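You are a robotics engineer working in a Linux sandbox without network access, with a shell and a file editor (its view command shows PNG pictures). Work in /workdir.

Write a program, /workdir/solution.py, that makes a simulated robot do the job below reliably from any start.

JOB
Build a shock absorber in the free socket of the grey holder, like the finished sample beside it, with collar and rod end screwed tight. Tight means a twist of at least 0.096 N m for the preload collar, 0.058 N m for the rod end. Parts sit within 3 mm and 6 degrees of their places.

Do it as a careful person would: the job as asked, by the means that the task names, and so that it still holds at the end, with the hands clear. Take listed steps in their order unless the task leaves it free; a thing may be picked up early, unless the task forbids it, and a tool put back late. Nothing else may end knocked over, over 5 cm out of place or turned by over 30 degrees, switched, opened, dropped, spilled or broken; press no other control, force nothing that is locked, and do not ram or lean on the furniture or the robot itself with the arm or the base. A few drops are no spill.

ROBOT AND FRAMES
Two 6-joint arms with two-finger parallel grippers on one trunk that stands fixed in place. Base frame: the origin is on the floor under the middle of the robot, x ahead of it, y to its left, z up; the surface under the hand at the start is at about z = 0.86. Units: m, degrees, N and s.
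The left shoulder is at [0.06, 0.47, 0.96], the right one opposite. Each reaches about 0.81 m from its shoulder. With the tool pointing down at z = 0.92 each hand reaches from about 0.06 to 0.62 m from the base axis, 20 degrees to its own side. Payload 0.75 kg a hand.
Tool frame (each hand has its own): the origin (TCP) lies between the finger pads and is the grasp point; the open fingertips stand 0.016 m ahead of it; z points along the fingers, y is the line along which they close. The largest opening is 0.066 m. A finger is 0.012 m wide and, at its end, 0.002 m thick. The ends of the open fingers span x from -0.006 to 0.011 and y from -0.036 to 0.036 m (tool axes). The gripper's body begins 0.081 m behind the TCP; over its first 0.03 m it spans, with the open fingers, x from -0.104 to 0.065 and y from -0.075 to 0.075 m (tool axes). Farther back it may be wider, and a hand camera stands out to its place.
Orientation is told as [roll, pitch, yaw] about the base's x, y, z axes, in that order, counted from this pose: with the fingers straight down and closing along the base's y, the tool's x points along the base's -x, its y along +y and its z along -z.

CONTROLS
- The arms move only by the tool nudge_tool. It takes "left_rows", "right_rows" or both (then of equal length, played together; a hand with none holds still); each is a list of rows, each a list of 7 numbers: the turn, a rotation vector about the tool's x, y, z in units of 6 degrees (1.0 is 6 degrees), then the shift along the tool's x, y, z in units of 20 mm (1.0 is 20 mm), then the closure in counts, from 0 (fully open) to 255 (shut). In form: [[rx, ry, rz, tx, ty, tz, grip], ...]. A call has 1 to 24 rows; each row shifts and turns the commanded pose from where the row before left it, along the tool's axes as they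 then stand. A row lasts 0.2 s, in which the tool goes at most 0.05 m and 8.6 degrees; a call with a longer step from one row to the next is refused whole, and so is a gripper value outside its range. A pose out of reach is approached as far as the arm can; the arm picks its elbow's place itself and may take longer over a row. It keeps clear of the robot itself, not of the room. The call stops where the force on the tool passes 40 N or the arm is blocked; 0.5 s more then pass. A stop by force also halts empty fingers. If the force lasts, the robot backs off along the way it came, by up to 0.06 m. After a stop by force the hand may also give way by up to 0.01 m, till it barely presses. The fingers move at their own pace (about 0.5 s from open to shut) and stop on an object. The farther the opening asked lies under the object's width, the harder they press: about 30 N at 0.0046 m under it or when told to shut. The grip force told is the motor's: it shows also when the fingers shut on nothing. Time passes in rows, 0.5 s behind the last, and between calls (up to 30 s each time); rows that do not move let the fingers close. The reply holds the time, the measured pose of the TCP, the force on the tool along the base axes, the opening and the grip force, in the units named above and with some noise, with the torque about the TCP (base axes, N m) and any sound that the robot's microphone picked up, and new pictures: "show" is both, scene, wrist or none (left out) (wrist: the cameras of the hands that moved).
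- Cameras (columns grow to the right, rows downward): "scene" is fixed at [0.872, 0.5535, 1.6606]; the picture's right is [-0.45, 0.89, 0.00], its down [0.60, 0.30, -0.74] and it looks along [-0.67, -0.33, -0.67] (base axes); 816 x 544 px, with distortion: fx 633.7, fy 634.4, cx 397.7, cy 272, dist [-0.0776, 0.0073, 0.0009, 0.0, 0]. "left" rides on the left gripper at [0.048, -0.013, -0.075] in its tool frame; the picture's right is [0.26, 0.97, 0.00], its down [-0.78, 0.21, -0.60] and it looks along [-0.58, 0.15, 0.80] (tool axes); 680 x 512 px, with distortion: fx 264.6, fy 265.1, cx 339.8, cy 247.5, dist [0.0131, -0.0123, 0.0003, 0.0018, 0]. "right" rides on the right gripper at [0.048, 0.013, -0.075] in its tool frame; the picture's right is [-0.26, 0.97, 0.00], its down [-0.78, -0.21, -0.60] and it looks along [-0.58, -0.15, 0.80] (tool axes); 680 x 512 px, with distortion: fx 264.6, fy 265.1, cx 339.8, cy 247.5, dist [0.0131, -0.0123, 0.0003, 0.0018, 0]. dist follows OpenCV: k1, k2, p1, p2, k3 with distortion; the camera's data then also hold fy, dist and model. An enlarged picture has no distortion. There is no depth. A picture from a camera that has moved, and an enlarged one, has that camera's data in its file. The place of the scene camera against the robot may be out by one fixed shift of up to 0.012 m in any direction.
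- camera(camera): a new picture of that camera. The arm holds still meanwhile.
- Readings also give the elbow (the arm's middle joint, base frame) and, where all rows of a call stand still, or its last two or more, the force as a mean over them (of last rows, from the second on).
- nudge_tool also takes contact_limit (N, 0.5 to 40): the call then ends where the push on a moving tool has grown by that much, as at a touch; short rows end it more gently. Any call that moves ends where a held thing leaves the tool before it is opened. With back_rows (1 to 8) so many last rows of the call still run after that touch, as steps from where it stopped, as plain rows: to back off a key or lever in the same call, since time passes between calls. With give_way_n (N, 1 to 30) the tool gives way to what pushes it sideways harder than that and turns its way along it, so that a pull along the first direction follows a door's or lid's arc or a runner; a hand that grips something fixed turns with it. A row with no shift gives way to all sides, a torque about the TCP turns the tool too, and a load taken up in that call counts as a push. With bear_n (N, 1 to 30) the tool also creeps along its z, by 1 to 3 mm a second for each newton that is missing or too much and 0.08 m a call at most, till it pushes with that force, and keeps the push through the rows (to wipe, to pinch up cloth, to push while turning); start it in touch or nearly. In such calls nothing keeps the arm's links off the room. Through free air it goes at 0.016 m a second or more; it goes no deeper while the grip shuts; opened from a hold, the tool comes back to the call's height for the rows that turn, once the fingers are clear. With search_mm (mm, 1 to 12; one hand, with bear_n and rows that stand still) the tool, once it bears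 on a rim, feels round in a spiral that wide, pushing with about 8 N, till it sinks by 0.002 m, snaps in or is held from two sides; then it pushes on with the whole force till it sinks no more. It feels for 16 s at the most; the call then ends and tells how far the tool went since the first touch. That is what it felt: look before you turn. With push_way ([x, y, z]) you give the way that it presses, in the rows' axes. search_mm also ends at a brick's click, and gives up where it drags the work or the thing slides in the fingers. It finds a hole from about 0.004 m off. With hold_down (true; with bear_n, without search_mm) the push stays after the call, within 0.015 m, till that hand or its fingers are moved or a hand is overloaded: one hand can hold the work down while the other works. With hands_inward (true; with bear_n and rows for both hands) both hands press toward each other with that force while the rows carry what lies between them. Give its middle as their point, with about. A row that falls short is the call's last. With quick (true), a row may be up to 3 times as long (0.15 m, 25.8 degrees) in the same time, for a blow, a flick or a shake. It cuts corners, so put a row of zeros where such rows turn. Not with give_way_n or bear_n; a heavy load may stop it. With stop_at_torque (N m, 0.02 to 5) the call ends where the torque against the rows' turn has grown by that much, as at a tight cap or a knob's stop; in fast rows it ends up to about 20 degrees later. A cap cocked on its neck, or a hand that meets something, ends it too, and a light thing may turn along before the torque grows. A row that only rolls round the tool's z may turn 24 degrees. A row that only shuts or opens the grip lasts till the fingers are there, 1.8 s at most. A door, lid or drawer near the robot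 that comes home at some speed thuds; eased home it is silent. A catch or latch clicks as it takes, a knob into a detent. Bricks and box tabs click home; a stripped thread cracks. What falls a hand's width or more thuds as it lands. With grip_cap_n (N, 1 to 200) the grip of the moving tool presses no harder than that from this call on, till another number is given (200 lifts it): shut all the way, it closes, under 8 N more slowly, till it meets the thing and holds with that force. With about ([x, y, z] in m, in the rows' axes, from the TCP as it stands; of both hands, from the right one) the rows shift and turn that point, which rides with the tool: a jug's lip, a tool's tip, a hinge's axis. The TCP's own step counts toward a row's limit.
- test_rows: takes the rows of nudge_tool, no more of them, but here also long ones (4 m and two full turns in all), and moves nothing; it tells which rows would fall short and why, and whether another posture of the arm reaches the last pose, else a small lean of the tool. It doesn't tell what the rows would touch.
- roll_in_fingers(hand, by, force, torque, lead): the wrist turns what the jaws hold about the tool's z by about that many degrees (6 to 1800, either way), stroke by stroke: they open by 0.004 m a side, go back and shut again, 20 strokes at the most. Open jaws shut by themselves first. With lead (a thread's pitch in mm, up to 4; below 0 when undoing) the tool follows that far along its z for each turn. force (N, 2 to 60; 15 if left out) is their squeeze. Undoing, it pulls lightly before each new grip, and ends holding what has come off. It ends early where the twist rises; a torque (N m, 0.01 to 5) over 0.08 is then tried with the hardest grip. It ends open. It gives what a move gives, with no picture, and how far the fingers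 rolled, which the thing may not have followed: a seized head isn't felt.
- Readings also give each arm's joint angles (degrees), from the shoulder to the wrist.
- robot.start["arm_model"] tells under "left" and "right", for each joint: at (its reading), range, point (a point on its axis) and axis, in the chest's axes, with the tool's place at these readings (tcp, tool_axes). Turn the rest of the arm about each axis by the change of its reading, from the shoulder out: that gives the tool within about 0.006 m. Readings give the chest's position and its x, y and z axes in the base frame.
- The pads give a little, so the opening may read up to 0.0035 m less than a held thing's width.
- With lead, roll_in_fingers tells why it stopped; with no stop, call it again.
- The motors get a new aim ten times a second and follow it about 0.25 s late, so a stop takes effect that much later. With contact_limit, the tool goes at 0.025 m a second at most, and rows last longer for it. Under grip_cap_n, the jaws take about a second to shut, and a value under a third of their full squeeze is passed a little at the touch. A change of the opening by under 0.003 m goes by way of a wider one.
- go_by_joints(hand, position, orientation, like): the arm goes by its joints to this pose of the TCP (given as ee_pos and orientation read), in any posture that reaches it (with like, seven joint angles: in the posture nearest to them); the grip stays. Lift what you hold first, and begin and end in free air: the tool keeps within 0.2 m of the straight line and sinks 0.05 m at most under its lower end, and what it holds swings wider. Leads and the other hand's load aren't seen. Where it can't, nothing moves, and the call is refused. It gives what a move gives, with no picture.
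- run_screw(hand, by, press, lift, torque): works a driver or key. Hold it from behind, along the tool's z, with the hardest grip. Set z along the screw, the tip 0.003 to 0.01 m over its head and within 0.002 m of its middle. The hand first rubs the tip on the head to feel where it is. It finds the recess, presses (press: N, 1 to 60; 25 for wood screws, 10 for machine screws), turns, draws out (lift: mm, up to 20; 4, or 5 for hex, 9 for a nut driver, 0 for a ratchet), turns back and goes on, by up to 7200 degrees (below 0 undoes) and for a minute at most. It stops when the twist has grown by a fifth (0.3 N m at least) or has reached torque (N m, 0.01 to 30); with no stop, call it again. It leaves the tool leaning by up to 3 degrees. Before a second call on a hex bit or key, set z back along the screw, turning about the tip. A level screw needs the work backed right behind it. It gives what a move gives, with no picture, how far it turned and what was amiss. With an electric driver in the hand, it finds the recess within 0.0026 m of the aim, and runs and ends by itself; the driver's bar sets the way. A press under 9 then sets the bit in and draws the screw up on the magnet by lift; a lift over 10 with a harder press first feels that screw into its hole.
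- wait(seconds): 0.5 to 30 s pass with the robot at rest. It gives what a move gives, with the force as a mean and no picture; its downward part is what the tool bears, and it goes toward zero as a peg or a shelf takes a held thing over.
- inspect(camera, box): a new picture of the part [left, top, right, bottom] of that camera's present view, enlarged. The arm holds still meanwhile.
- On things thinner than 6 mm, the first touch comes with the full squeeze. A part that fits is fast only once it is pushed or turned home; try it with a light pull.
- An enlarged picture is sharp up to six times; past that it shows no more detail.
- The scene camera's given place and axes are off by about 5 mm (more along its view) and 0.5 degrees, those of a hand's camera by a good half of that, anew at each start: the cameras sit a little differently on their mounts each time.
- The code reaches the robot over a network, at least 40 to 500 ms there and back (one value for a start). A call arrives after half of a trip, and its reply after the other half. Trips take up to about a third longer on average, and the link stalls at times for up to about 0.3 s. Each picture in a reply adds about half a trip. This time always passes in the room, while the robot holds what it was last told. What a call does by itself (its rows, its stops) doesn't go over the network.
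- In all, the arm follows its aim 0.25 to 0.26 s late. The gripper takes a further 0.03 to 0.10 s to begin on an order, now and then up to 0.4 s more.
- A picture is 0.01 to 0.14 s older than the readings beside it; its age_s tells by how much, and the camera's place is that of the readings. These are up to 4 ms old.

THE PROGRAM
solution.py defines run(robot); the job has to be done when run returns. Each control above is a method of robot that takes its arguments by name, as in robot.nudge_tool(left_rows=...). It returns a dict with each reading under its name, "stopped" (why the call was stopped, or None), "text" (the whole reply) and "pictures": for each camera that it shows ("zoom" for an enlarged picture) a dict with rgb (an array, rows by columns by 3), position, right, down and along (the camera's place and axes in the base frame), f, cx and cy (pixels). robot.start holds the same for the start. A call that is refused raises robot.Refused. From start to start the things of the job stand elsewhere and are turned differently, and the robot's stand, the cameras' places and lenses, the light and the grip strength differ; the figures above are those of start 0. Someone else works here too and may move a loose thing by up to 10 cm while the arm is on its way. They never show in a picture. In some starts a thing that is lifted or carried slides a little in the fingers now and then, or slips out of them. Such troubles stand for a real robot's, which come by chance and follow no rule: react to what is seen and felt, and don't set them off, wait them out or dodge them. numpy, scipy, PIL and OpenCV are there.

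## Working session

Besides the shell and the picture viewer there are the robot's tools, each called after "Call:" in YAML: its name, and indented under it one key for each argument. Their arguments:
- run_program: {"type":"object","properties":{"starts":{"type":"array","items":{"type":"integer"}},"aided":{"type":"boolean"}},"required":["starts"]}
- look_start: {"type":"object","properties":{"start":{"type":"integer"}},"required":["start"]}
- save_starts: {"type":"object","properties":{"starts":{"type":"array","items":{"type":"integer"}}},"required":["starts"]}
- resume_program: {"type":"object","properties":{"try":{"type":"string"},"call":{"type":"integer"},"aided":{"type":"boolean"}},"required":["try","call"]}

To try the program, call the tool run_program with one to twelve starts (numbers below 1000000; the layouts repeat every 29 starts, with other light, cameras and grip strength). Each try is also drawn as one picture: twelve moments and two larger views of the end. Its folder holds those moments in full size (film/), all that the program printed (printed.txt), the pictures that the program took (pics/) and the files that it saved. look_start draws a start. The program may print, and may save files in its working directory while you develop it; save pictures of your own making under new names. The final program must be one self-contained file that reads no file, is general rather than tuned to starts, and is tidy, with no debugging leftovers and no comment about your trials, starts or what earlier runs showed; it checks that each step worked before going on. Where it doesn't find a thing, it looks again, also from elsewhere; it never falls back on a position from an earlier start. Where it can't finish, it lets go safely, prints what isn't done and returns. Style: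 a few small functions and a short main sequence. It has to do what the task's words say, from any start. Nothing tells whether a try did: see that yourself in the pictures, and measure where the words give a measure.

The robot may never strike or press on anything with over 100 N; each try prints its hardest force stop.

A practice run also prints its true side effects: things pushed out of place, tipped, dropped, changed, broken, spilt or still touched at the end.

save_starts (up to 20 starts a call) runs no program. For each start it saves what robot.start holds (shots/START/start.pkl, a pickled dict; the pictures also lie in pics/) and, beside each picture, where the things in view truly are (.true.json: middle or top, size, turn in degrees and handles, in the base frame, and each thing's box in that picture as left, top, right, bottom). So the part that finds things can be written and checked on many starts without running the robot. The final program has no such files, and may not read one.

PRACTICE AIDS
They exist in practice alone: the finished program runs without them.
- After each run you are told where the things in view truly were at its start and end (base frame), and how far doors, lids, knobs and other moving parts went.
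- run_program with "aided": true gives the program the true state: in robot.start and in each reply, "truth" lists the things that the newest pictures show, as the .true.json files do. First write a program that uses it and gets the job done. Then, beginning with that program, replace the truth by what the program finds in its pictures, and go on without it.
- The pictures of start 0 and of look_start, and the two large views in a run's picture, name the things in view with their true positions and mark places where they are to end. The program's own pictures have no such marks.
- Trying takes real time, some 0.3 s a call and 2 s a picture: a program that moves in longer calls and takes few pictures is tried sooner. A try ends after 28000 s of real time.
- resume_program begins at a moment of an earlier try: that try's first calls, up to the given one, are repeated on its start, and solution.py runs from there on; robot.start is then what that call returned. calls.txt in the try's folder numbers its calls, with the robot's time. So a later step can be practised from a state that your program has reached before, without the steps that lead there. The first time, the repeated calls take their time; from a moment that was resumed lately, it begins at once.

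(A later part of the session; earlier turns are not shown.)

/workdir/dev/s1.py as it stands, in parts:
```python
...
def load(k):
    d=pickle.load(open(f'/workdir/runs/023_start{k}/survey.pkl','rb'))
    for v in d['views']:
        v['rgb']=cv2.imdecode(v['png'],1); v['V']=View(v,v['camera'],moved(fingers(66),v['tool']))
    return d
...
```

```bash
cd /workdir; sed -n 301,600p src/f_job.py
```

```text
    def tool_for(self, T, heading):
        """The tool pose that holds the part at T, turned about its axis to suit the heading."""
        yaw = heading - heading_of(T @ inv(self.held))
        return T @ up(0, 60 * round(yaw / 60) if self.part.shape is BODY else yaw) @ inv(self.held)

    def travel(self, goal):
        self.bench.travel(self.arm, goal, load=apply(self.held, rims(self.part)))
        self.check()

    def set_down(self, spot, heading):
        """Sets the part on the bench as it was taken, but as upright as the room for the hand allows."""
        arm, part, points = self.arm, self.part, hand_points(self.part.width + 14)

        def over(height):
            planned = hand_pose(spot + self.form.hold * UP, heading, self.way.lean)
            best = planned if self.form.tilt else self.tool_for(pose(spot), heading)
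            roomy = [T for T in [best, *between(best, planned, turn=3)] if room(arm, T, points, self.bench.posts()) > 0]
            return up(height) @ [*roomy, planned][0]

        self.travel(over(30))
        arm.move(over(25), 6)
        arm.sink(CORNER, apply(over(-2), CORNER), 4)
        let_go(arm, part)
        self.bench.places[part.name] = pose(spot, (0, 0, twist(self.source)[5] + heading - self.way.take))

    def lower(self, axis, aside):
        """Lowers the part along the axis; tells whether it came to rest there, or left the fingers on the way."""
        arm, part, gripped = self.arm, self.part, self.arm.opening
        foot = apply(self.held, part.foot * UP)

        def spot(height):
            return apply(axis, (height + part.foot) * UP) + aside

        try:
            arm.sink(foot, spot(part.meet + 2.5), 7)
            arm.settle(foot, spot(part.meet), 0.5)
            if arm.sink(foot, spot(max(part.meet - 4, part.rest - 1)), 2.5):
                arm.sink(foot, spot(part.rest), 7)
            self.check(moved(self.bench.build or SOCKET, axis))
        except Trouble:
            self.holding(anew=True)
        height = (inv(axis) @ arm.tool() @ self.held)[2, 3]
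        return arm.opening < gripped - 3 or height < min(part.rest + 2.5, (part.rest + part.meet) / 2)

    def set_in(self):
        """Brings the part over the build, lowers it to where it rests and lets go."""
        arm, part, bench = self.arm, self.part, self.bench

        def over(height):
            return self.tool_for(bench.axis @ up(passing_height(part) + height), self.way.put)

        self.travel(pose(-60 * ahead(self.way.put)) @ over(20))
        bench.sight(arm, self.shape())
        arm.move(over(20), 10)
        for beyond in (0, 0, 1, -1):  # the camera is least sure of the distance
            arm.move(over(7), 3)
            self.check()
            bench.find_axis(arm, self.shape())
            if self.lower(bench.axis, beyond * ahead(self.way.put)):
                return let_go(arm, part)
            arm.move(over(20), 10)
        raise Trouble(f"the {part.name} does not go on")


def bring(bench, part):
    """Takes the part to the build, by way of a free spot if that gives more room; tells which arm did."""
    form, source = bench.forms[part.name], bench.places[part.name]
    way = plan_way(bench, part, form, source)
    if way.margin < 8 and (part.shape is not BODY or form.tilt > LYING):
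        spot, laid = bench.free_spot(form), fallen(part, 91, 30) if part.shape is BODY else form
        first, then = max(((plan_way(bench, part, form, source, T), plan_way(bench, part, laid, T)) for T in placings(form, spot)),
                          key=lambda ways: ways[0].score + ways[1].score)
        if min(first.margin, then.margin) > max(way.margin + 3, LEAST_ROOM):
            Carry(bench, part, first).deliver(spot)
            way, bench.forms[part.name] = then, laid
    if way.margin < LEAST_ROOM:
        bench.places.clear()
        raise Trouble(f"there is no room to take the {part.name}")
    Carry(bench, part, way).deliver()
    return way.arm


# ---------------------------------------------------------------- screwing

def plan_strokes(bench, part, height, wanted=()):
    """The arm, lean and headings for a long clockwise stroke round the build, if possible from a wanted heading on."""
    points, strokes = hand_points(part.width + 14), []
    for arm, lean in product(bench.arms, range(20, 56, 5)):
        easiest = outward(arm, np.zeros(3))
        free = [h for h in HEADINGS if room(arm, hand_pose(height * UP, h, lean), points, bench.posts()) > 9]
        for run in np.split(free, np.flatnonzero(np.diff(free) > 5) + 1):
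            strokes += [(min(first - last, 105) - abs(lean - 35) - 0.3 * max(first - easiest, easiest - last)
                         + 100 * any(last + 35 < heading < first + 10 for heading in wanted), (arm, lean, first, last))
                        for first in run for last in run if first > last + 15]
    if not strokes:
        raise Trouble(f"there is no room to turn the {part.name}")
    return max(strokes, key=lambda entry: entry[0])[1]


class Screwing:
    """One hand that screws a part down the build; `where` is the part's pose on the build."""

    def __init__(self, bench, part, where):
        self.bench, self.part, self.where, self.flat = bench, part, where, part.shape is ROD_END
        self.hold = 10 if self.flat else 0.5
        self.arm, self.lean, self.first, self.last = plan_strokes(bench, part, part.seat + self.hold, self.on_faces())
        self.heading, self.torques = (self.first + self.last) / 2, []
        self.axes = {self.heading: np.eye(4)}  # the build as seen from several headings, at which the arm errs differently

    def at(self, heading):
        headings = sorted(self.axes)
        spots = np.array([apply(self.axes[h], (self.where[2, 3] + self.hold) * UP) for h in headings])
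        spot = [np.interp(heading, headings, values) for values in spots.T]
        return hand_pose(spot + self.flat * ahead(heading), heading, self.lean)

    def swing(self, end, above=0, **options):
        headings = np.linspace(self.heading, end, int(abs(end - self.heading) / 7) + 2)
        self.arm.follow([up(above) @ self.at(heading) for heading in headings], **options)
        self.heading = end

    def look(self):
        nearest = min(self.axes, key=lambda heading: abs(heading - self.heading))
        self.bench.axis = self.axes[nearest]
        self.where = self.bench.seated(self.arm, self.part, self.where[2, 3])
        self.axes = {heading: axis for heading, axis in self.axes.items() if abs(heading - self.heading) > 15}
        self.axes[self.heading] = self.bench.axis

    def on_seat(self):
        return self.where[2, 3] < self.part.seat + 1

    def eye_heading(self):
        return twist(self.bench.axis @ self.where)[5]

    def on_faces(self):
        """The headings at which the pads meet the faces of a seated eye, which give more purchase than its rim."""
        return [self.eye_heading() % 180 + turn for turn in (90, -90, -270) if self.flat and self.on_seat()]

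    def start_heading(self):
        """Where the next stroke begins; an eye is taken squarely."""
        squares = self.on_faces() + [self.first - (self.first - self.eye_heading()) % 90] * self.flat
        return next((min(heading, self.first) for heading in squares if self.last + 30 < heading < self.first + 15), self.first)

    def idle_torque(self):
        """What the torque reads at this heading while the part turns freely."""
        return max(np.median([0.02, 0.02] + [torque for heading, torque in self.torques if abs(heading - self.heading) < span])
                   for span in (20, 360))

    def stroke(self, start, end):
        """Grips the part and turns it until it resists; tells the torque that it withstood."""
        arm, part = self.arm, self.part
        self.swing(start)
        arm.settle(CORNER, apply(self.at(start), CORNER), 2, 1.8, 3)
        arm.hold_on()
        arm.set_grip(0)
        for stage in np.linspace(start, end, int((start - end) / 36) + 2)[1:]:  # a stuck part would roll the fingers off
            self.swing(stage, -1, free=False)
            if not self.on_seat():
                self.torques.append((stage, arm.torque()))
            idle = self.idle_torque()
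            torque = arm.torque(4) - idle if arm.torque() - idle > 0.6 * part.torque else 0
            if torque > part.torque * (0.6 if self.flat else 1):
                break
        on_part = arm.opening > part.width - 8
        self.swing(self.heading, grip=part.width + 14, free=False)
        self.where = self.where @ up(0, self.heading - start)
        return torque * on_part

    def screw_down(self):
        """Turns until the part, on its seat, keeps resisting or lagging behind; tells whether its torque was felt."""
        tight, torques, wary, turns_on_seat = [], [], self.flat and self.on_seat(), 0
        for count in range(1, 121):
            start = self.start_heading()
            torques.append(self.stroke(start, max(start - 33, self.last) if wary else self.last))
            resists = torques[-1] > 0.6 * self.part.torque
            if resists or wary or count % 3 == 0:
                self.look()
            lags = wary and 17 < (self.eye_heading() - self.heading) % 90 < 60
            turns_on_seat += self.on_seat() * (start - self.heading) / 360
            tight.append(self.on_seat() and (torques[-1] > self.part.torque or lags or turns_on_seat > 4))
            wary = self.flat and self.on_seat() and (wary or resists)
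            if sum(tight[-5:]) == 3:
                return sorted(torques[-5:])[-2] > self.part.torque
        raise Trouble(f"the {self.part.name} does not get tight")

    def tighten(self):
        bench, arm, part = self.bench, self.arm, self.part
        bench.travel(arm, pose(20 * UP - 40 * ahead(self.heading)) @ self.at(self.heading), part.width + 14)
        bench.sight(arm, moved(part.shape, self.where))
        self.look()
        try:
            arm.move(self.at(self.heading), 6)
            for heading in (self.last, self.heading, self.first):
                self.swing(heading)
                self.look()
            return self.screw_down()
        finally:
            let_go(arm, part)


def screw_tight(bench, part, where):
    """Screws the part home, and takes a fresh hold if the fingers slipped before they felt its torque."""
    screwing = Screwing(bench, part, where)
    if not screwing.tighten():
        Screwing(bench, part, screwing.where).tighten()


def straighten(bench, part):
    """Takes a build that leans in its socket by its top, and stands it up."""
    arm, lean, first, last = plan_strokes(bench, part, 122)
    heading = (first + last) / 2

    def top():
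        return hand_pose(apply(bench.axis, 122 * UP) + 3 * ahead(heading), heading, lean)

    bench.travel(arm, pose(20 * UP - 45 * ahead(heading)) @ top(), part.width + 14)
    bench.sight(arm, [])
    bench.find_axis(arm, [])
    if bench.leans():
        try:
            arm.move(top(), 6)
            arm.set_grip(0, 10, 7)
            bench.axis = np.eye(4)
            arm.move(top(), 2)
        finally:
            let_go(arm, part)


# ---------------------------------------------------------------- the job

def mount(bench, part):
    """Puts one part in its place for good, with a fresh look and a new try after any trouble."""
    looks = 0  # how often the part is yet to be sought on the build rather than on the bench
    bench.tried = []
    for attempt in range(10):
        try:
            bench.empty_hands()
            if bench.leans():
                straighten(bench, part)
                looks += 1
            if looks < 1 and bench.locate(part):
                arm, looks = bring(bench, part), 2
            else:
                arm, looks = bench.arms[attempt % 2], looks - 1
                bench.look_close(arm, *CLOSE_VIEWS[attempt % len(CLOSE_VIEWS)])
                bench.sight(arm, [])
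            where, looks = bench.seated(arm, part, part.rest), 2
            if part.torque:
                screw_tight(bench, part, where)
            if part.shape is not STOP and part.shape is not SPRING:  # these sit too loosely to show the axis
                bench.build = bench.build + moved(part.shape, up(part.seat))
            return bench.done.append(part.name)
        except (Trouble, bench.robot.Refused) as trouble:
            reason, bench.mishap = trouble, bench.mishap or bool(bench.tried)
    raise reason


def withdraw(bench):
    for arm in bench.arms:
        try:
            bench.empty_hands()
            bench.park(arm)
        except (Trouble, bench.robot.Refused) as trouble:
            print(f"The {arm.hand} hand could not be parked: {trouble}.")


def run(robot):
    bench = Bench(robot)
    try:
        withdraw(bench)
        for arm in bench.arms:
            bench.find_mount(arm)
        bench.find_holder()
        for arm in bench.arms[::-1]:
            bench.calibrate(arm)
        for part in PARTS:
            mount(bench, part)
        print("The shock absorber is built, with collar and rod end tight.")
    except (Trouble, robot.Refused) as trouble:
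        print(f"Not done: {', '.join(p.name for p in PARTS if p.name not in bench.done)}; {trouble}.")
    withdraw(bench)
```

```bash
cd /workdir; cat dev/en.py; grep -n "==\|!!\|seated\|straighten\|Trouble" runs/044_start198/log.txt | cut -c1-200 | head -80
```

```text
import sys,re,glob
part=sys.argv[1]; n=int(sys.argv[2])
for pat in sys.argv[3:]:
  for f in sorted(glob.glob(f'/workdir/runs/{pat}/log.txt')):
    cur=None; out=[]; plan=''; mean=''; F=''
    for l in open(f):
        if l.startswith('== saved'): cur=l.split()[2][7:]
        if cur!=part: continue
        if l.startswith('plan_strokes'): plan=l.split()[1][0]+l.split()[2][1:-1]
        m=re.match(r'torque mean (\S+) open (\S+) grip (\S+)',l)
        if m: mean+=f"{float(m[1])*100:.0f}/{float(m[2]):.0f} "; F=m[3]
        m=re.match(r'stroke (\S+)>(\S+) (STUCK)? +(\S+) tq \[.*, (\S+)\] idle (\S+)',l)
        if m: out.append(f"[{float(m[1])-float(m[2]):.0f}° {mean or '(%.0f) '%(100*float(m[5]))}{'S' if m[3] else ''}"); idle=m[6]; mean=''
        m=re.match(r'look h \S+ z (\S+) lag (\S+)',l)
        if m and out: out[-1]+=f" z{float(m[1])%10:.1f}"+(f" L{m[2]}" if part=='end' else '')
        if l.startswith('!!'): out.append('!!'+l[14:44].strip())
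    if out: print(f.split('/')[-2][-3:],plan,'F',F,'idle',idle,len(out),' '.join(out[-n:]))
77:== saved before_body at call 30 real 88 cpu 7
121:  fit056 seated BODY 0.68 off [ 0.2  0.2  0.3  0.1 -0.   5.7] at [-0.5  1.3  0.7]
122:seated shock body [ 0.1  0.2  0.3  0.1  0.  25.7]
123:== saved before_collar at call 73 real 191 cpu 12
151:  fit066 seated COLLAR 0.95 off [-0.   0.   0.2  0.1  0.7  1.9] at [-1.1 -0.5 38.9]
152:seated preload collar [-0.   0.  38.4  0.1  0.7  1.9]
160:  fit069 seated COLLAR 0.85 off [ 0.1 -0.1  0.1 -0.1 -0.1  1.1] at [-0.2  0.2 39. ]
161:seated preload collar [ 0.1 -0.1 38.5 -0.1 -0.1  1.1]
164:  fit071 seated COLLAR 0.93 off [ 0.  -0.4 -0.2 -0.4  0.  -1.2] at [-0.2  0.7 38.4]
165:seated preload collar [ 0.  -0.4 38.2 -0.4  0.  -1.2]
168:  fit073 seated COLLAR 0.91 off [ 0.3 -0.1  0.1 -0.2 -0.4  2. ] at [-0.1  0.7 38.6]
169:seated preload collar [ 0.3 -0.1 38.4 -0.2 -0.4  2. ]
172:  fit075 seated COLLAR 0.90 off [ 0.3 -0.1  0.1 -0.  -0.5  2.6] at [-0.5  0.4 38.6]
173:seated preload collar [ 0.3 -0.1 38.4 -0.  -0.5  2.6]
179:  fit077 seated COLLAR 0.90 off [ 0.1 -0.2 -0.9 -0.4  0.  -0.2] at [ 0.   0.9 37.7]
180:seated preload collar [ 0.1 -0.2 37.6 -0.4  0.  -0.2]
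186:  fit079 seated COLLAR 0.90 off [ 0.1 -0.3 -0.9 -0.5 -0.   2.5] at [-0.3  0.9 36.7]
187:seated preload collar [ 0.1 -0.3 36.6 -0.5 -0.   2.5]
193:  fit081 seated COLLAR 0.96 off [-0.  -0.4 -0.8 -0.5 -0.   0.5] at [ 0.1  0.8 36. ]
194:seated preload collar [-0.  -0.4 35.8 -0.5 -0.   0.5]
200:  fit083 seated COLLAR 0.95 off [ 0.  -0.5 -0.8 -0.4  0.1 -0.4] at [ 0.1  0.7 35.1]
201:seated preload collar [ 0.  -0.5 35.  -0.4  0.1 -0.4]
208:  fit085 seated COLLAR 0.94 off [-0.  -0.5 -0.6 -0.5  0.  -0.6] at [-0.1  0.9 34.4]
209:seated preload collar [-0.  -0.5 34.4 -0.5  0.  -0.6]
214:  fit087 seated COLLAR 0.95 off [ 0.5 -0.1 -0.1 -0.1 -0.4 -1.8] at [-0.1  0.6 34.7]
215:seated preload collar [ 0.5 -0.1 34.3 -0.1 -0.4 -1.8]
220:  fit089 seated COLLAR 0.95 off [ 0.6 -0.1  0.1 -0.1 -0.4 -1.6] at [-0.   0.4 34.7]
221:seated preload collar [ 0.6 -0.1 34.4 -0.1 -0.4 -1.6]
223:== saved before_stop at call 256 real 721 cpu 21
250:  fit099 seated STOP 0.91 off [-0.7  0.3  0.8 -0.2 -0.3 -1.1] at [-1.1  1.3 87. ]
251:seated bump stop [-0.7  0.3 86.8 -0.2 -0.3 -1.1]
252:== saved before_spring at call 289 real 790 cpu 24
279:  fit109 seated SPRING 0.78 off [  0.1  -0.7   0.2  -0.    0.6 -16.1] at [-0.3  1.8 43.8]
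280:seated shock spring [  0.2   0.6  43.4  -0.8   0.2 133.9]
281:== saved before_cup at call 329 real 871 cpu 28
308:  fit119 seated CUP 0.91 off [-0.6  0.7  0.4 -0.2 -0.3 -0.6] at [ -0.1   1.2 104.8]
309:seated spring cup [ -0.6   0.7 105.1  -0.2  -0.3  -0.6]
310:== saved before_end at call 362 real 942 cpu 31
338:  fit129 seated ROD_END 0.87 off [-0.5  0.3  0.3  0.5 -0.   6.1] at [ -0.4   0.2 122.8]
339:seated rod end [ -0.6  -0.2 123.1   0.5   0.1  51.1]
347:  fit132 seated ROD_END 0.83 off [0.1 0.9 0.2 0.3 0.  2.7] at [ -0.7   1.7 123. ]
348:seated rod end [ -0.6   0.7 123.2   0.2   0.1  47.7]
351:  fit134 seated ROD_END 0.87 off [ 0.4  0.1 -0.1  0.7  0.1  0. ] at [ -0.5   1.8 122.6]
352:seated rod end [  0.2   0.4 123.1   0.7   0.4  45. ]
355:  fit136 seated ROD_END 0.82 off [-0.1  0.5 -0.2  0.4 -0.   3.6] at [ -0.5   2.1 122.7]
356:seated rod end [ -0.4   0.3 123.    0.4   0.1  48.6]
359:  fit138 seated ROD_END 0.88 off [-0.2  0.1 -0.2  0.9  0.2  6.2] at [ -0.    2.  122.2]
360:seated rod end [ -0.3  -0.  122.8   0.7   0.5  51.2]
366:  fit140 seated ROD_END 0.80 off [-0.3  0.8 -0.1  0.5  0.6 -1.7] at [ -0.7   2.  121.9]
367:seated rod end [ -0.3   0.8 122.7   0.5   0.6  -1.7]
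374:  fit142 seated ROD_END 0.95 off [-0.   0.  -0.9  0.1  0.2 -4.7] at [ -0.7   1.4 121.4]
375:seated rod end [  0.    0.  121.8   0.3   0.1 -94.7]
381:  fit144 seated ROD_END 0.86 off [ 0.   0.4 -0.3  0.6 -0.  -4.9] at [ -0.8   1.9 121. ]
382:seated rod end [  0.    0.4 121.4   0.6  -0.   -4.9]
388:  fit146 seated ROD_END 0.96 off [-0.  -0.1 -0.6 -0.1  0.3 -5.3] at [ -0.6   1.2 120.4]
389:seated rod end [ -0.1   0.  120.9   0.2   0.3 -95.3]
395:  fit148 seated ROD_END 0.79 off [-0.3  0.5 -0.4  0.5  0.3 -2.4] at [ -0.5   1.9 120. ]
396:seated rod end [ -0.3   0.5 120.5   0.5   0.3  -2.4]
402:  fit150 seated ROD_END 0.76 off [-0.   0.3 -0.5  0.4  1.  -2.2] at [ -0.5   2.  119.4]
403:seated rod end [ -0.    0.3 120.    0.4   1.   -2.2]
407:  fit152 seated ROD_END 0.94 off [-0.3  0.  -0.1 -0.1  0.4 -8.3] at [ -0.3   1.6 119.9]
408:seated rod end [ -0.2   0.2 119.9   0.    0.4 -38.3]
412:  fit154 seated ROD_END 0.95 off [-0.5 -0.2  0.  -0.2  0.2  3.9] at [ -0.4   1.4 119.5]
413:seated rod end [ -0.3   0.5 119.9  -0.1   0.3 -71.1]
417:  fit156 seated ROD_END 0.86 off [ 0.1  0.4 -0.1  0.6 -0.3  1.8] at [ -0.7   1.7 119.5]
418:seated rod end [ -0.3   0.3 119.8   0.7   0.1  61.8]
422:  fit158 seated ROD_END 0.89 off [ 0.1  0.6 -0.1  0.6 -0.1 -1. ] at [ -0.7   2.  119.5]
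423:seated rod end [ -0.2   0.6 119.7   0.6   0.1  29. ]
429:!! TROUBLE in seated : the build leans in its socket
442:  fit166 seated ROD_END 0.74 off [-0.6 -0.3 -0.3 -1.  -0.3 -4.5] at [  0.2   0.3 120. ]
443:seated rod end [ -0.6  -0.3 119.5  -1.   -0.3  -4.5]
451:  fit169 seated ROD_END 0.87 off [-0.2  0.1 -0.   0.8 -0.1  0.9] at [ -0.3   1.2 119.5]
452:seated rod end [ -0.2   0.1 119.5   0.8  -0.1   0.9]
455:  fit171 seated ROD_END 0.83 off [-0.2  0.8  0.3  0.5  0.4  0.2] at [ -0.6   2.  119.3]
456:seated rod end [ -0.2   0.8 119.8   0.5   0.4   0.2]
459:  fit173 seated ROD_END 0.87 off [-0.2 -0.  -0.3  0.8  0.1  1.4] at [ -0.3   1.5 119.4]
460:seated rod end [ -0.2  -0.  119.5   0.8   0.1   1.4]
463:  fit175 seated ROD_END 0.92 off [-0.8 -0.1  0.2 -0.2  0.1 -1.9] at [ -0.7   1.8 119.3]
464:seated rod end [ -0.8  -0.1 119.6  -0.2   0.1  -1.9]
468:  fit177 seated ROD_END 0.92 off [-0.4  0.  -0.1 -0.1  0.3 -3.1] at [ -0.3   1.3 119.4]
```

View /workdir/runs/044_start198/film.png

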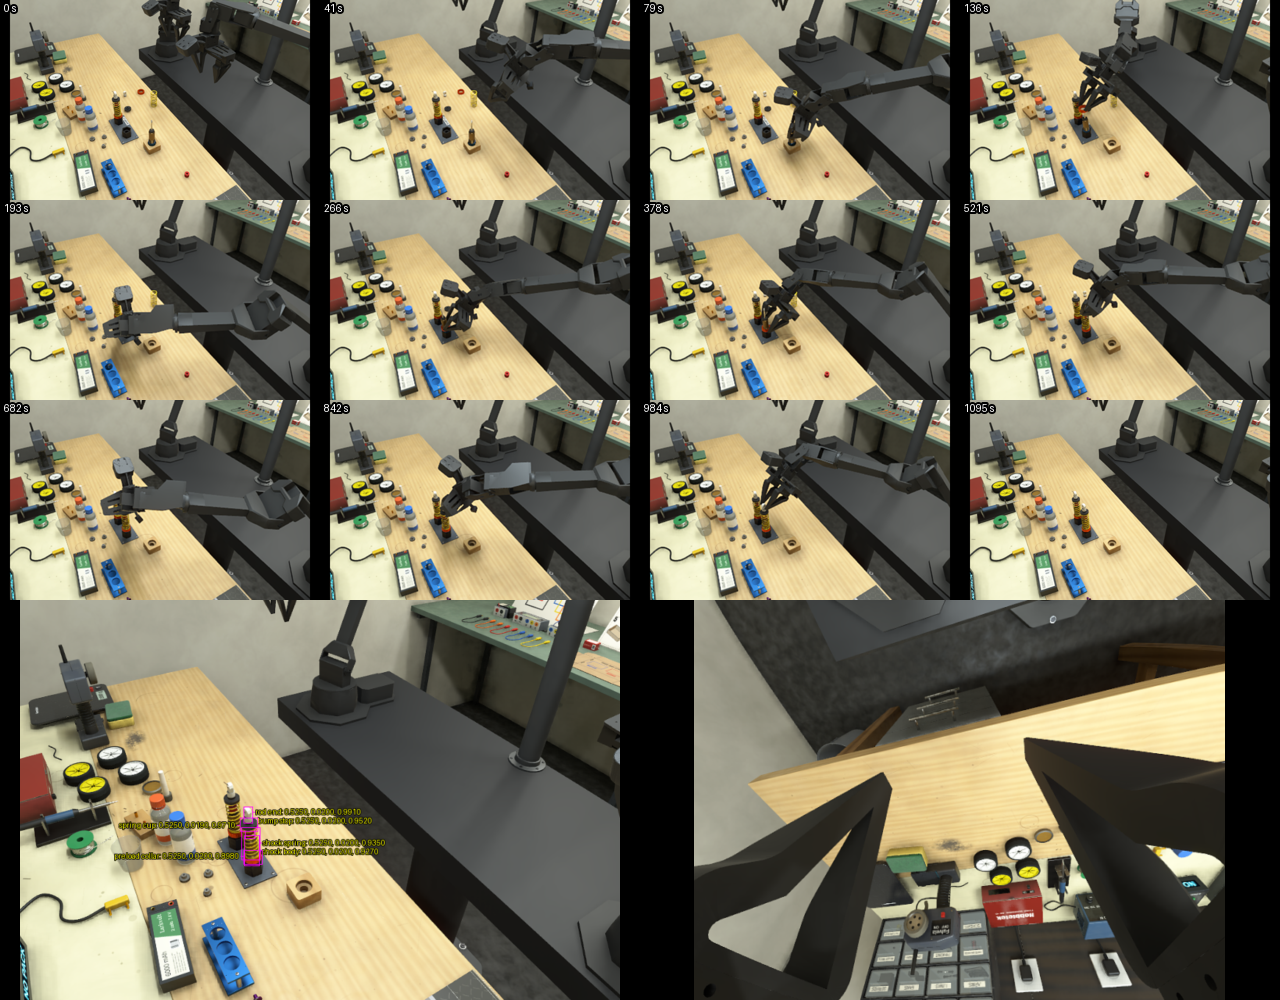

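```bash
cd /workdir; sed -n 415,560p runs/044_start198/log.txt | grep -v "^  fit" | cut -c1-170
```

```text
stroke 5>-28  0.00 tq [0, 0.01] idle -0.01 off [-0.  -1.5  0.7]
seated rod end [ -0.3   0.3 119.8   0.7   0.1  61.8]
look h -28 z 119.8 lag -0 axis [-0.5  1.5 -0.3] tilt 0.7
stroke -28>-61  0.00 tq [0, -0.11] idle -0.05 off [0.5 0.8 1.3]
seated rod end [ -0.2   0.6 119.7   0.6   0.1  29. ]
look h -61 z 119.7 lag 0 axis [-0.6  1.5 -0.2] tilt 0.8
stroke -61>-94  0.00 tq [0, -0.17] idle -0.05 off [-2.   0.9 -0.4]
!! TROUBLE in seated : the build leans in its socket
plan_strokes left (50, np.int64(5), np.int64(-95))
route 11 rows least room 14 ends 10 18
travel err [-0.2 -0.2  3.2] l n=575 t=852 corner [-23.5  30.7 145.2] F [7.8, -6.7, 1.7] open 27.0 q [43 21 83  2 27 -5]
learn left offsets [-0.   0.1  0.1  0.8 -0.1  1.9] origin [523.7  16.1 859.   -0.1   0.1  -0.4]
route 18 rows least room 18 ends 18 63
route 15 rows least room 51 ends 63 51
travel err [-0.8 -2.8 -1.8] r n=580 t=862 corner [-130.9 -132.9  183.2] F [-3.4, -4.2, -1.4] open 65.9 q [ 44   3  93   8  50 -13]
learn right offsets [ 0.   0.4 -0.2  0.1  0.4 -0.8] origin [523.8  21.9 856.7   0.1   0.4   0. ]
seated rod end [ -0.6  -0.3 119.5  -1.   -0.3  -4.5]
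plan_strokes left (50, np.int64(5), np.int64(-95))
route 15 rows least room 51 ends 51 63
route 19 rows least room 21 ends 64 21
travel err [ 0.8 -1.7  5.2] l n=586 t=873 corner [-26.7  25.8 154.7] F [1.9, -0.1, 3.2] open 27.0 q [44 20 82  2 28 -5]
learn left offsets [-0.   0.1  0.1  0.8 -0.1  1.9] origin [523.6  15.8 858.7   0.1   0.2  -0.3]
seated rod end [ -0.2   0.1 119.5   0.8  -0.1   0.9]
look h -45 z 119.5 lag 46 axis [-0.1  1.2  0. ] tilt 0.6
seated rod end [ -0.2   0.8 119.8   0.5   0.4   0.2]
look h -95 z 119.8 lag 5 axis [-0.3  1.4 -0.5] tilt 1.0
seated rod end [ -0.2  -0.  119.5   0.8   0.1   1.4]
look h -45 z 119.5 lag 47 axis [-0.1  1.7 -0.1] tilt 0.9
seated rod end [ -0.8  -0.1 119.6  -0.2   0.1  -1.9]
look h 5 z 119.6 lag -7 axis [-0.   1.9 -0.3] tilt 0.5
stroke -2>-35  0.00 tq [0, -0.04] idle 0.02 off [ 1.4 -0.8  6.2]
seated rod end [ -0.3   0.2 119.5  -0.    0.3 -33.1]
look h -35 z 119.5 lag 2 axis [-0.1  1.2 -0. ] tilt 0.6
stroke -33>-66  0.00 tq [0, -0.06] idle 0.02 off [-1.5  1.3 -3.9]
seated rod end [ -0.5   0.3 119.5  -0.1   0.2 -65.2]
look h -66 z 119.5 lag 1 axis [-0.1  1.5 -0.3] tilt 0.8
stroke 5>-28  0.00 tq [0, -0.09] idle 0.02 off [-1.2 -0.4  0.7]
seated rod end [ -0.2   0.4 119.4   0.5   0.1  61.6]
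look h -28 z 119.4 lag -0 axis [-0.7  1.6 -0.4] tilt 0.7
stroke -28>-61  0.00 tq [0, -0.03] idle 0.02 off [-1.7  0.8 -1.2]
seated rod end [ -0.2   0.8 119.4   0.5  -0.1  28.1]
look h -61 z 119.4 lag -0 axis [-0.9  1.2 -0. ] tilt 0.8
stroke -62>-95  0.00 tq [0, 0.02] idle 0.02 off [ 0.1  0.2 -0.2]
seated rod end [  0.1   0.7 119.3   0.3   0.4  -3.1]
look h -95 z 119.3 lag 2 axis [-0.8  1.1 -0.5] tilt 0.7
stroke -3>-36  0.00 tq [0, -0.06] idle 0.02 off [ 1.6 -0.9 -0.7]
seated rod end [ -0.1  -0.  119.2   0.2   0.4 -36.8]
look h -36 z 119.2 lag -0 axis [-0.3  1.7 -0. ] tilt 1.1
stroke -36>-69  0.00 tq [0, -0.05] idle 0.02 off [-0.8  0.1 -0.2]
seated rod end [ -0.    0.2 119.1   0.    0.7 -69.7]
look h -69 z 119.1 lag -0 axis [-0.4  1.5 -0.2] tilt 1.2
stroke 5>-28  0.00 tq [0, -0.01] idle 0.02 off [-0.2  0.6 -0.5]
seated rod end [ -0.8  -0.  119.1   0.8  -0.2  60.8]
look h -28 z 119.1 lag -1 axis [ 0.1  2.1 -0.1] tilt 0.9
stroke -29>-62  0.00 tq [0, -0.07] idle 0.02 off [-1.5  1.6 -1.7]
seated rod end [ -0.4   0.4 119.    0.9  -0.2  28.8]
look h -62 z 119.0 lag 1 axis [-0.4  1.6 -0.2] tilt 1.2
stroke -61>-94  0.00 tq [0, -0.01] idle 0.02 off [ 0.5 -0.7  0.4]
seated rod end [ -0.    0.4 119.1   0.8  -0.6  -4.8]
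look h -94 z 119.1 lag -1 axis [-0.7  1.7 -0.5] tilt 1.2
stroke -5>-38  0.00 tq [0, -0.03] idle 0.02 off [ 0.5 -1.7 -0.6]
seated rod end [ -0.2  -0.1 118.8   0.3   0.5 -37.2]
look h -38 z 118.8 lag 1 axis [-0.2  1.8 -0. ] tilt 1.2
stroke -37>-70  0.00 tq [0, -0.08] idle 0.02 off [-2.4 -1.   1. ]
seated rod end [ -0.1  -0.1 118.7   0.4   0.6 -69.5]
look h -70 z 118.7 lag 0 axis [-0.4  1.7 -0.2] tilt 1.4
stroke 5>-28  0.00 tq [0, -0.00] idle 0.02 off [ 1.5 -1.5  1. ]
seated rod end [ -0.2   0.7 118.8   0.5   0.3  61.5]
look h -28 z 118.8 lag -0 axis [-0.7  1.1 -0.3] tilt 0.8
stroke -28>-61  0.00 tq [0, 0.04] idle 0.02 off [-0.  -0.1 -0.5]
seated rod end [ -0.1   0.7 118.7   0.9  -0.3  29.1]
look h -61 z 118.7 lag 1 axis [-0.8  1.2 -0.2] tilt 1.0
stroke -60>-93  0.00 tq [0, 0.09] idle 0.02 off [-0.  -1.  -2.9]
seated rod end [  0.1   0.7 118.8   0.4  -0.8  -2.3]
look h -93 z 118.8 lag 1 axis [-0.6  1.3 -0.5] tilt 0.8
torque mean 0.05 open 12.2 grip 31.2
stroke -2>-35  0.03 tq [0, 0.14] idle 0.02 off [ 3.7 -1.1  2.8]
seated rod end [ -0.    0.5 118.7  -0.4   0.8 -33. ]
look h -35 z 118.7 lag 3 axis [-0.6  1.  -0.1] tilt 1.2
stroke -32>-65  0.00 tq [0, -0.00] idle 0.02 off [ 0.7  0.7 -2.1]
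seated rod end [ -0.    0.4 118.7  -0.1   0.5 -61.8]
look h -65 z 118.7 lag 4 axis [-0.4  1.1 -0.4] tilt 0.9
torque mean 0.12 open 12.2 grip 30.8
stroke -61>-94  0.10 tq [0, 0.25] idle 0.02 off [-0.  -1.  -1.7]
seated rod end [  0.1   0.7 118.7   0.2   0.5 -89.4]
look h -94 z 118.7 lag 5 axis [-0.6  0.9 -0.8] tilt 1.0
torque mean 0.11 open 6.2 grip 31.2
stroke 1>-32  0.09 tq [0, 0.14] idle 0.02 off [ 1.2 -0.   0.1]
```

```bash
cd /workdir; python3 dev/en.py end 9 '044_*' | cut -c1-420
```

```text
193 l35 F 33.1 idle -0.04 30 [89° (-8)  [90° (-3)  [90° (2)  z9.0 L1 [30° 4/12  z8.4 L1 [33° (-3)  z8.6 L2 [30° 11/12 S z8.6 L2 [33° 5/6  z9.0 L2 [33° 9/6 S z8.9 L2 [30° 14/6 S z9.1 L2
194 r35 F 26.1 idle -0.02 30 [89° (-8)  [90° (-5)  [90° (-8)  z8.6 L1 [91° 6/6  z9.0 L-0 [33° (3)  z8.4 L3 [33° 4/12  z8.0 L3 [33° 12/7 S z9.0 L5 [33° 13/6 S z8.7 L4 [33° 19/7 S z8.7 L4
195 r35 F 33.0 idle -0.02 38 [33° (-3)  z8.7 L3 [33° (-3)  z8.7 L1 [33° (3)  z8.7 L1 [33° 2/6  z9.5 L2 [33° 3/6  z9.1 L2 [33° 14/6 S z8.8 L4 [33° 6/12  z8.7 L3 [33° 13/12 S z8.5 L4 [33° 17/13 S z8.7 L12
196 r35 F 33.3 idle 0.00 31 [90° (-12)  [90° (-8)  z9.0 L0 [60° 8/12  z8.1 L2 [32° 10/12  z8.5 L3 [33° 10/6  z8.9 L2 [33° 18/6 S z8.5 L3 [32° 5/5  z9.0 L13 [33° 16/12 S z8.3 L8 [33° 11/13  z8.1 L24
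197 r35 F 33.4 idle -0.06 29 [90° (-12)  z9.3 L-1 [89° (-6)  [90° (-8)  [90° (-8)  z8.6 L1 [61° 4/6 3/6  z8.7 L1 [31° 8/6 S z8.9 L2 [33° 9/12  z8.5 L3 [33° 8/12 S z8.4 L5 [33° 18/12 S z8.5 L9
198 l50 F 31.3 idle 0.02 45 [33° (4)  z8.7 L1 [33° (9)  z8.8 L1 [33° 5/12  z8.7 L3 [33° (-0)  z8.7 L4 [33° 12/12  z8.7 L5 [33° 11/6  z8.7 L1 [33° 17/7 S z8.8 L15 [33° 44/6 S z8.9 L5 [33° (1)  z8.6 L44
199 l40 F 22.2 idle -0.05 32 [30° 5/12  z8.6 L1 [33° (-6)  z8.7 L2 [33° 1/6  z8.9 L7 [33° 4/6  z8.9 L6 [33° 10/6 S z8.9 L4 [33° 5/13  z8.7 L9 [33° 3/13  z8.5 L17 [33° 3/13  z8.6 L33 [33° 7/14 S z8.6 L31
200 l35 F 33.0 idle -0.04 30 [90° (-9)  [90° (-6)  [90° (-10)  z8.8 L1 [61° 4/6 4/6  z9.3 L-0 [30° 7/6 S z9.4 L1 [33° 5/12  z9.0 L2 [33° 3/12  z9.0 L2 [33° 17/6 S z9.3 L6 [33° 16/6 S z9.5 L8
201 l35 F 33.0 idle -0.02 31 [90° (0)  [90° (-2)  z8.9 L4 [63° 4/6  z9.2 L8 [33° 8/6  z9.4 L2 [33° 7/12  z8.8 L4 [33° 7/12  z8.7 L3 [33° 15/12 S z8.8 L7 [33° 19/6 S z9.3 L11 [33° 19/8 S z9.1 L15
202 r35 F 32.7 idle -0.05 28 [90° -3/6  [90° (-2)  z9.1 L-0 [90° (-5)  [90° (-6)  [90° (-7)  z9.1 L1 [91° 2/12  z8.5 L1 [33° 11/6 S z9.1 L2 [33° 8/6 S z8.9 L3 [30° 8/6 S z9.0 L3
203 r35 F 29.6 idle -0.01 38 [33° (-8)  z8.6 L0 [33° (-0)  z8.4 L2 [33° (-3)  z8.3 L1 [33° (6)  z8.1 L3 [33° 8/6  z8.8 L2 [33° 11/6 S z8.6 L2 [31° 9/6  z8.9 L3 [33° 10/12 S z8.5 L4 [33° 14/12 S z8.2 L8
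204 r35 F 27.2 idle 0.02 41 [33° -0/12  z8.7 L2 [30° 7/12  z8.8 L3 [33° 3/6  z8.7 L3 [33° 12/6 S z8.8 L3 [33° 5/6  z9.0 L18 [33° 4/13  z8.5 L34 z9.1 L-17 z8.9 L34 z9.4 L-17 z8.6 L21 [33° 15/7 S z9.3 L10 [33° 2/12  z8.7 L35 [33° (3)  z8.6 L30
```

```bash
cd /workdir; grep -h ">>" runs/044_*/log.txt | sed 's/>> [0-9]*//' | sort | uniq -c | sort -rn | head -20; grep -il "crack" runs/*/log.txt | head; sed -n 560,600p runs/044_start198/log.txt | grep -v "^  fit" | cut -c1-170
```

```text
seated rod end [ -0.3   0.6 118.7   1.1  -0.2  58.9]
look h -32 z 118.7 lag 1 axis [-0.5  1.1 -0.4] tilt 0.9
torque mean 0.17 open 7.0 grip 31.0
stroke -31>-64 STUCK 0.15 tq [0, 0.20] idle 0.02 off [-0.8  0.4 -4.9]
seated rod end [ -0.2   0.9 118.8   0.5   0.7  41.1]
look h -64 z 118.8 lag 15 axis [-0.4  1.1 -0.6] tilt 1.0
torque mean 0.44 open 6.2 grip 31.3
stroke -48>-81 STUCK 0.42 tq [0, 0.41] idle 0.02 off [ 1.5 -0.9  2.6]
seated rod end [ -0.1   1.1 118.9   0.8  -0.1  13.4]
look h -81 z 118.9 lag 5 axis [-0.5  1.1 -0.8] tilt 1.2
stroke 5>-28  0.00 tq [0, 0.01] idle 0.02 off [ 2.   0.4 -1.2]
seated rod end [  0.1   0.5 118.6   0.6   0.5  16.1]
look h -28 z 118.6 lag 44 axis [-0.4  0.9 -0.6] tilt 0.8
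route 19 rows least room 4 ends 4 63
== end real 2041 cpu 55
```

```bash
cd /workdir; awk 'length>120 {print FILENAME": "FNR": "length}' src/*.py | wc -l; awk 'length>120 {print FILENAME":"FNR": "length}' src/*.py; cat dev/mk.py
```

```text
23
src/b_see.py:52: 121
src/b_see.py:105: 125
src/c_things.py:24: 125
src/c_things.py:25: 133
src/c_things.py:58: 125
src/c_things.py:60: 127
src/d_arm.py:180: 123
src/d_arm.py:197: 121
src/d_arm.py:220: 126
src/e_plan.py:58: 127
src/e_plan.py:63: 126
src/e_plan.py:67: 128
src/f_job.py:46: 122
src/f_job.py:97: 125
src/f_job.py:113: 124
src/f_job.py:190: 123
src/f_job.py:209: 121
src/f_job.py:289: 128
src/f_job.py:371: 131
src/f_job.py:408: 123
src/f_job.py:441: 128
src/f_job.py:445: 127
src/f_job.py:455: 121
import glob,sys
src=''.join(open(f).read() for f in sorted(glob.glob('/workdir/src/[a-y]_*.py')))
for t in sys.argv[1:]: src+='\n\n'+open(t).read()
open('/workdir/solution.py','w').write(src); compile(src,'solution.py','exec'); print(len(src.splitlines()),'lines')
```

```bash
cd /workdir; grep -ih "thud\|sound\|heard\|click" runs/0[0-4]*/log.txt runs/0[0-4]*/calls.txt runs/0[0-4]*/printed.txt 2>/dev/null | cut -c1-200 | sed 's/[0-9]\+/N/g' | sort | uniq -c | sort -rn | head; head -c 1500 runs/044_start198/calls.txt; python3 - <<'E'
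import pickle
d=pickle.load(open('/workdir/runs/044_start198/before_end.pkl','rb'))
r=d['arms'][0]['reply']; print([k for k in r]); print(r['text'])
E
```

```text
1 1.7 s go_by_joints
2 3.4 s go_by_joints
3 6.3 s nudge_tool
4 6.4 s inspect
5 9.2 s go_by_joints
6 12.0 s nudge_tool
7 12.2 s inspect
8 15.4 s nudge_tool
9 15.6 s inspect
10 15.8 s inspect
11 19.3 s nudge_tool
12 19.4 s inspect
13 22.4 s nudge_tool
14 22.5 s inspect
15 25.9 s nudge_tool
16 26.0 s inspect
17 28.2 s nudge_tool
18 28.3 s inspect
19 32.9 s nudge_tool
20 33.8 s go_by_joints
21 37.6 s nudge_tool
22 37.8 s inspect
23 40.7 s nudge_tool
24 40.8 s inspect
25 44.2 s nudge_tool
26 44.3 s inspect
27 46.5 s nudge_tool
28 46.6 s inspect
29 49.8 s nudge_tool
30 49.9 s inspect
31 54.5 s nudge_tool
32 55.3 s go_by_joints
33 58.4 s nudge_tool
34 58.5 s inspect
35 59.2 s inspect
36 59.5 s inspect
37 59.9 s inspect
38 60.2 s inspect
39 60.6 s inspect
40 61.0 s inspect
41 61.4 s inspect
42 65.2 s nudge_tool
43 66.1 s go_by_joints
44 70.0 s nudge_tool
45 70.2 s inspect
46 71.8 s nudge_tool
47 71.9 s inspect
48 73.2 s nudge_tool
49 74.2 s nudge_tool
50 75.2 s nudge_tool
51 76.2 s nudge_tool
52 79.3 s nudge_tool
53 80.9 s nudge_tool
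54 81.0 s inspect
55 83.1 s nudge_tool
56 83.2 s inspect
57 83.5 s inspect
58 85.9 s nudge_tool
59 87.6 s nudge_tool
60 87.7 s inspect
61 88.0 s inspect
62 89.3 s nudge_tool
63 90.3 s nudge_tool
64 91.4 s nudge_tool
65 92.5 s nudge_tool
66 93.5 s nudge_tool
67 94.6 s nudge_tool
68 95.6 s nudge_tool
69 96.7 s nudge_tool
70 96.8 s inspect
71 98.8 s nudge_tool
72 100.2 s nudge_tool
73 100.4 s inspect
74 106.0 s nudge_tool
75 106.9 s go_by_joints
76 112.3 s Traceback (most recent call last):
  File "<stdin>", line 2, in <module>
ModuleNotFoundError: No module named 'devtypes'
```

```bash
cd /workdir; cat dev/hooks.py | cut -c1-260 | head -75; grep -h ">>" runs/0[34]*/log.txt | sed 's/>> [0-9]*//; s/[0-9]\+/N/g' | cut -c1-220 | sort | uniq -c | sort -rn | head -20
```

```text
import pickle,os,time,sys,types,builtins,functools,traceback
_m=types.ModuleType('devtypes'); sys.modules['devtypes']=_m; _m.Piece=Piece; Piece.__module__='devtypes'
_log=open('log.txt','w',buffering=1)
def log(*a): builtins.print(*a,file=_log)
np.set_printoptions(suppress=True,linewidth=220,precision=1)
_fit=fit; _N=[0]
def draw(view,shape,T):
    im=np.clip(view.rgb,0,255).astype(np.uint8)[...,::-1].copy()
    for u in view.edges(shape,T)[0]: cv2.circle(im,tuple(np.round(u*16).astype(int)),14,(0,255,0),-1,cv2.LINE_AA,4)
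    return im
class Tagged(list): pass
_fallen=fallen
def fallen(part,tilt,spin):
    f=_fallen(part,tilt,spin); s=Tagged(f.shape); s.tag=f'{part.name.split()[-1]}@{tilt}/{spin}'; return f._replace(shape=s)
def label(shape):
    for k,v in globals().items():
        if v is shape and k.isupper(): return k
    if getattr(shape,'tag',0): return shape.tag
    return 'BUILD' if len(shape)>=len(BODY) and shape[0].planes.shape==BODY[0].planes.shape and np.allclose(shape[0].planes,BODY[0].planes) else 'FINGERS'
def fit(view,shape,expected,start,spread,reach=8):
    f=_fit(view,shape,expected,start,spread,reach); _N[0]+=1
    who=next((fr.name for fr in traceback.extract_stack()[::-1] if fr.name not in('fit','measure','see','g')),'')
    log(f'  fit{_N[0]:03d} {who} {label(shape)} {f.score:.2f} off',twist(inv(expected)@f.pose),'at',f.pose[:3,3])
    cv2.imwrite(f'fit{_N[0]:03d}.jpg',draw(view,shape,f.pose))
    pickle.dump(dict(shape=[tuple(p) for p in shape] if label(shape) in('BUILD','FINGERS') or '@' in label(shape) else None,label=label(shape),who=who,pose=f.pose,expected=expected,start=start,spread=spread,score=f.score,views=[pack(view)]),open(f'fit{_N[0]:03
    return f
def pack(v): return dict(png=cv2.imencode('.png',v.picture['rgb'])[1],f=v.f,cx=v.centre[0],cy=v.centre[1],camera=v.camera,screens=[tuple(p) for p in v.screens],**getattr(v,'info',{}))
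_init=View.__init__
def _keep(s,picture,*a): _init(s,picture,*a); s.picture=picture
View.__init__=_keep
_look=Arm.look
def _look2(s,*a):
    v=_look(s,*a); v.info=dict(tool=s.tool(),opening=s.opening,hand=s.hand,mount=s.mount,q=s.q); return v
Arm.look=_look2
def state(arm):
    o=arm.reply;h=arm.hand
    return f"{h[0]} n={arm.robot.n} t={o['t']:.0f} corner {apply(arm.tool(),CORNER)} F {o[h+'_ft_force']} open {arm.opening:.1f} q {arm.q.round().astype(int)}"
def spy(owner,name,show):
    f=owner[name] if isinstance(owner,dict) else getattr(owner,name)
    def g(*a,**k):
        try: r=f(*a,**k)
        except Trouble as e:
            if not getattr(e,'told',0): e.told=1; log('!! TROUBLE in',name,':',e); builtins.print('trouble:',str(e)[:90])
            raise
        s=show(r,*a,**k)
        if s is not None: log(name,s)
        return r
    owner.__setitem__(name,g) if isinstance(owner,dict) else setattr(owner,name,g)
G=globals()
def _lp(r,view,part,area):
    if not hasattr(view,'saved'): view.saved=1; pickle.dump(dict(views=[pack(view)]),open(f'wide{_N[0]:03d}.pkl','wb'))
    return part.name+' '+str(r[:4,:2].round().astype(int).tolist())
spy(G,'likely_places',_lp)
spy(G,'plan_way',lambda w,b,p,fm,*a:f"--- {p.name} tilt {fm.tilt} {w.arm.hand} lean {w.lean} take {w.take:.0f} put {w.put:.0f} margin {w.margin:.0f} score {w.score:.0f} {[twist(T)[[0,1,5]] for T in a]}")
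spy(G,'plan_strokes',lambda r,*a:f"{r[0].hand} {r[1:]}")
spy(G,'route',lambda r,arm,s,g,posts,pts:f"{len(r)} rows least room {min(room(arm,T,pts,posts) for T in r):.0f} ends {room(arm,s,pts,posts):.0f} {room(arm,g,pts,posts):.0f}")
spy(Screwing,'stroke',lambda r,s,start,end:f"{start:.0f}>{s.heading:.0f} {'STUCK' if r>s.part.torque else ''} {r:.2f} tq [0, {s.last_tq:.2f}] idle {s.idle_torque():.2f} off {apply(s.arm.tool(),CORNER)-apply(s.at(s.heading),CORNER)}")
_idle=Screwing.idle_torque
def _idle2(s): s.last_tq=s.arm.torque() if s.arm.grip==0 else s.last_tq; return _idle(s)
Screwing.idle_torque=_idle2
spy(Screwing,'look',lambda r,s:f"h {s.heading:.0f} z {s.where[2,3]:.1f} lag {(s.eye_heading()-s.heading+20)%90-20:.0f} axis {apply(s.bench.axis,(s.where[2,3]+s.hold)*UP)-(s.where[2,3]+s.hold)*UP} tilt {norm(twist(s.bench.axis)[3:5]):.1f}")
spy(Screwing,'tighten',lambda *a,**k:None)
spy(Carry,'lower',lambda r,*a:str(r))
spy(Arm,'torque',lambda r,arm,waits=0:f"mean {r:.2f} open {arm.opening:.1f} grip {arm.reply[arm.hand+'_grip_force']}" if waits else None)
spy(Arm,'sink',lambda r,arm,p,g,s:f"{r} err {apply(arm.tool(),p)-g} "+state(arm))
spy(Arm,'settle',lambda r,arm,p,g,w,*a,**k:f"err {apply(arm.tool(),p)-g}" if w!=2 else None)
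spy(Arm,'send',lambda *a,**k:None)
spy(Arm,'learn',lambda r,arm,*a:f"{arm.hand} offsets {arm.offsets} origin {twist(inv(arm.stand))}")
spy(Bench,'travel',lambda r,b,arm,g,*a,**k:f"err {(arm.tool()-g)[:3,3]} "+state(arm))
spy(Bench,'seated',lambda r,b,arm,p,h:f"{p.name} {twist(r)}")
spy(Carry,'check',lambda r,c,*a:f"held {twist(c.held)} open {c.arm.opening:.1f}")
for n in('find','set_in','set_down','pick'): spy(Carry,n,lambda *a,**k:None)
for n in('find_holder','calibrate'): spy(Bench,n,lambda *a,**k:None)
for n in('bring','straighten'): spy(G,n,lambda *a,**k:None)
class Counted:
      7     nudge_tool None ['the right wrist leant on something, up to N N']
      1     nudge_tool stopped in row N (right hand): the held thing left the tool; the commanded pose is now the measured one []
      1     nudge_tool stopped in row N (left hand): the held thing left the tool; the commanded pose is now the measured one []
```

```bash
cd /workdir; python3 - <<'E'
import pickle,sys,types,collections
m=types.ModuleType('devtypes'); sys.modules['devtypes']=m; m.Piece=collections.namedtuple("Piece","edges planes")
d=pickle.load(open('/workdir/runs/044_start198/before_end.pkl','rb'))
r=d['arms'][0]['reply']; print([k for k in r]); print(r['text'])
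E
ls dev; tail -5 runs/044_start198/calls.txt; cat dev/toppler.py | head -40
```

```text
['stopped', 'text', 't', 'left_ee_pos', 'left_orientation', 'left_ft_force', 'left_moment', 'left_opening', 'left_grip_force', 'left_joint angles', 'left_elbow', 'right_ee_pos', 'right_orientation', 'right_ft_force', 'right_moment', 'right_opening', 'right_grip_force', 'right_joint angles', 'right_elbow', "left joints allow a turn about the tool's z of", 'chest position', 'chest axes', 'pictures']
t: 523.8
left_ee_pos: [0.5056, 0.0356, 0.993]
left_orientation: [2.6, -40.2, -48.7]
left_ft_force: [8.8, -8.7, 1.2]
left_moment: [0.06, 0.13, -0.05]
left_opening: 0.041
left_grip_force: 0.0
left_joint angles: [44.2, 28.9, 0.0, 70.3, 0.5, 40.6, -3.9]
left_elbow: [0.2009, 0.3329, 1.1939]
right_ee_pos: [0.2502, -0.4196, 1.1475]
right_orientation: [0.0, 0.6, -0.1]
right_ft_force: [1.1, 0.8, -0.3]
right_moment: [-0.02, -0.01, 0.0]
right_opening: 0.044
right_grip_force: 0.0
right_joint angles: [14.6, -27.6, 0.0, 99.4, 0.2, 108.8, 14.7]
right_elbow: [-0.023, -0.4921, 1.2531]
left joints allow a turn about the tool's z of: [170.0, -180.0]
chest position: [0.0, 0.0001, 0.96]
chest axes: [[1.0, 0.0, 0.0], [0.0, 1.0, 0.0], [0.0, 0.0, 1.0]]
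G.pkl
T.pkl
T2.pkl
axis_rows.pkl
ba.py
base.py
bundle.py
cal.pkl
drop.py
dropper.py
e1.py
e2.py
e3.py
e4.py
e5.py
e6.py
e7.py
e8.py
e9.py
en.py
far.py
fitlib.py
geo.py
hooks.py
lg.sh
lib.py
lie.py
mk.py
mock.py
mont.py
mt.py
mt2.py
only_body.py
p1.py
p2.py
p3.py
plot.py
r1.py
r2.py
r3.py
r4.py
r5.py
rect.py
s1.py
s2.pkl
s2.py
s3.py
s4.py
s5.py
s6.py
sc.py
show.py
sightings.pkl
sl.py
src_021
src_024
src_025
src_028
src_029
src_030
src_034
src_038
src_039
src_044
survey.py
t1.py
t10.py
t11.py
t12.py
t13.py
t14.py
t2.py
t3.py
t4.py
t5.py
t6.py
t7.py
t8.py
t9.py
toppler.py
tq.py
tr.py
u1.py
u2.py
u3.py
v1.py
v2.py
v3.py
vis.py
773 1086.2 s inspect
774 1087.7 s nudge_tool
775 1089.1 s nudge_tool
776 1093.6 s nudge_tool
777 1094.5 s go_by_joints
import random
_chk=Carry.check; _gone={'shock body','preload collar','spring cup'}
def _drop(s,*a):
    name=s.part.name
    if name not in _gone:
        _gone.add(name); rnd=random.Random(str(s.source.round(1))); arm=s.arm
        T=arm.tool(); c=apply(T,CORNER); h=heading_of(T)
        R=pose(c)@up(0,h)@pose(turn=(rnd.uniform(-25,25),rnd.uniform(38,50),0))@up(0,-h)@pose(-c)
        arm.move(up(-12)@R@T,10)
        arm.send([arm.command]*3,arm.opening+16); arm.move(up(60)@arm.tool(),10); arm.grip=0
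        log('!! DROPPED',name); raise Trouble('test drop')
    return _chk(s,*a)
Carry.check=_drop
```

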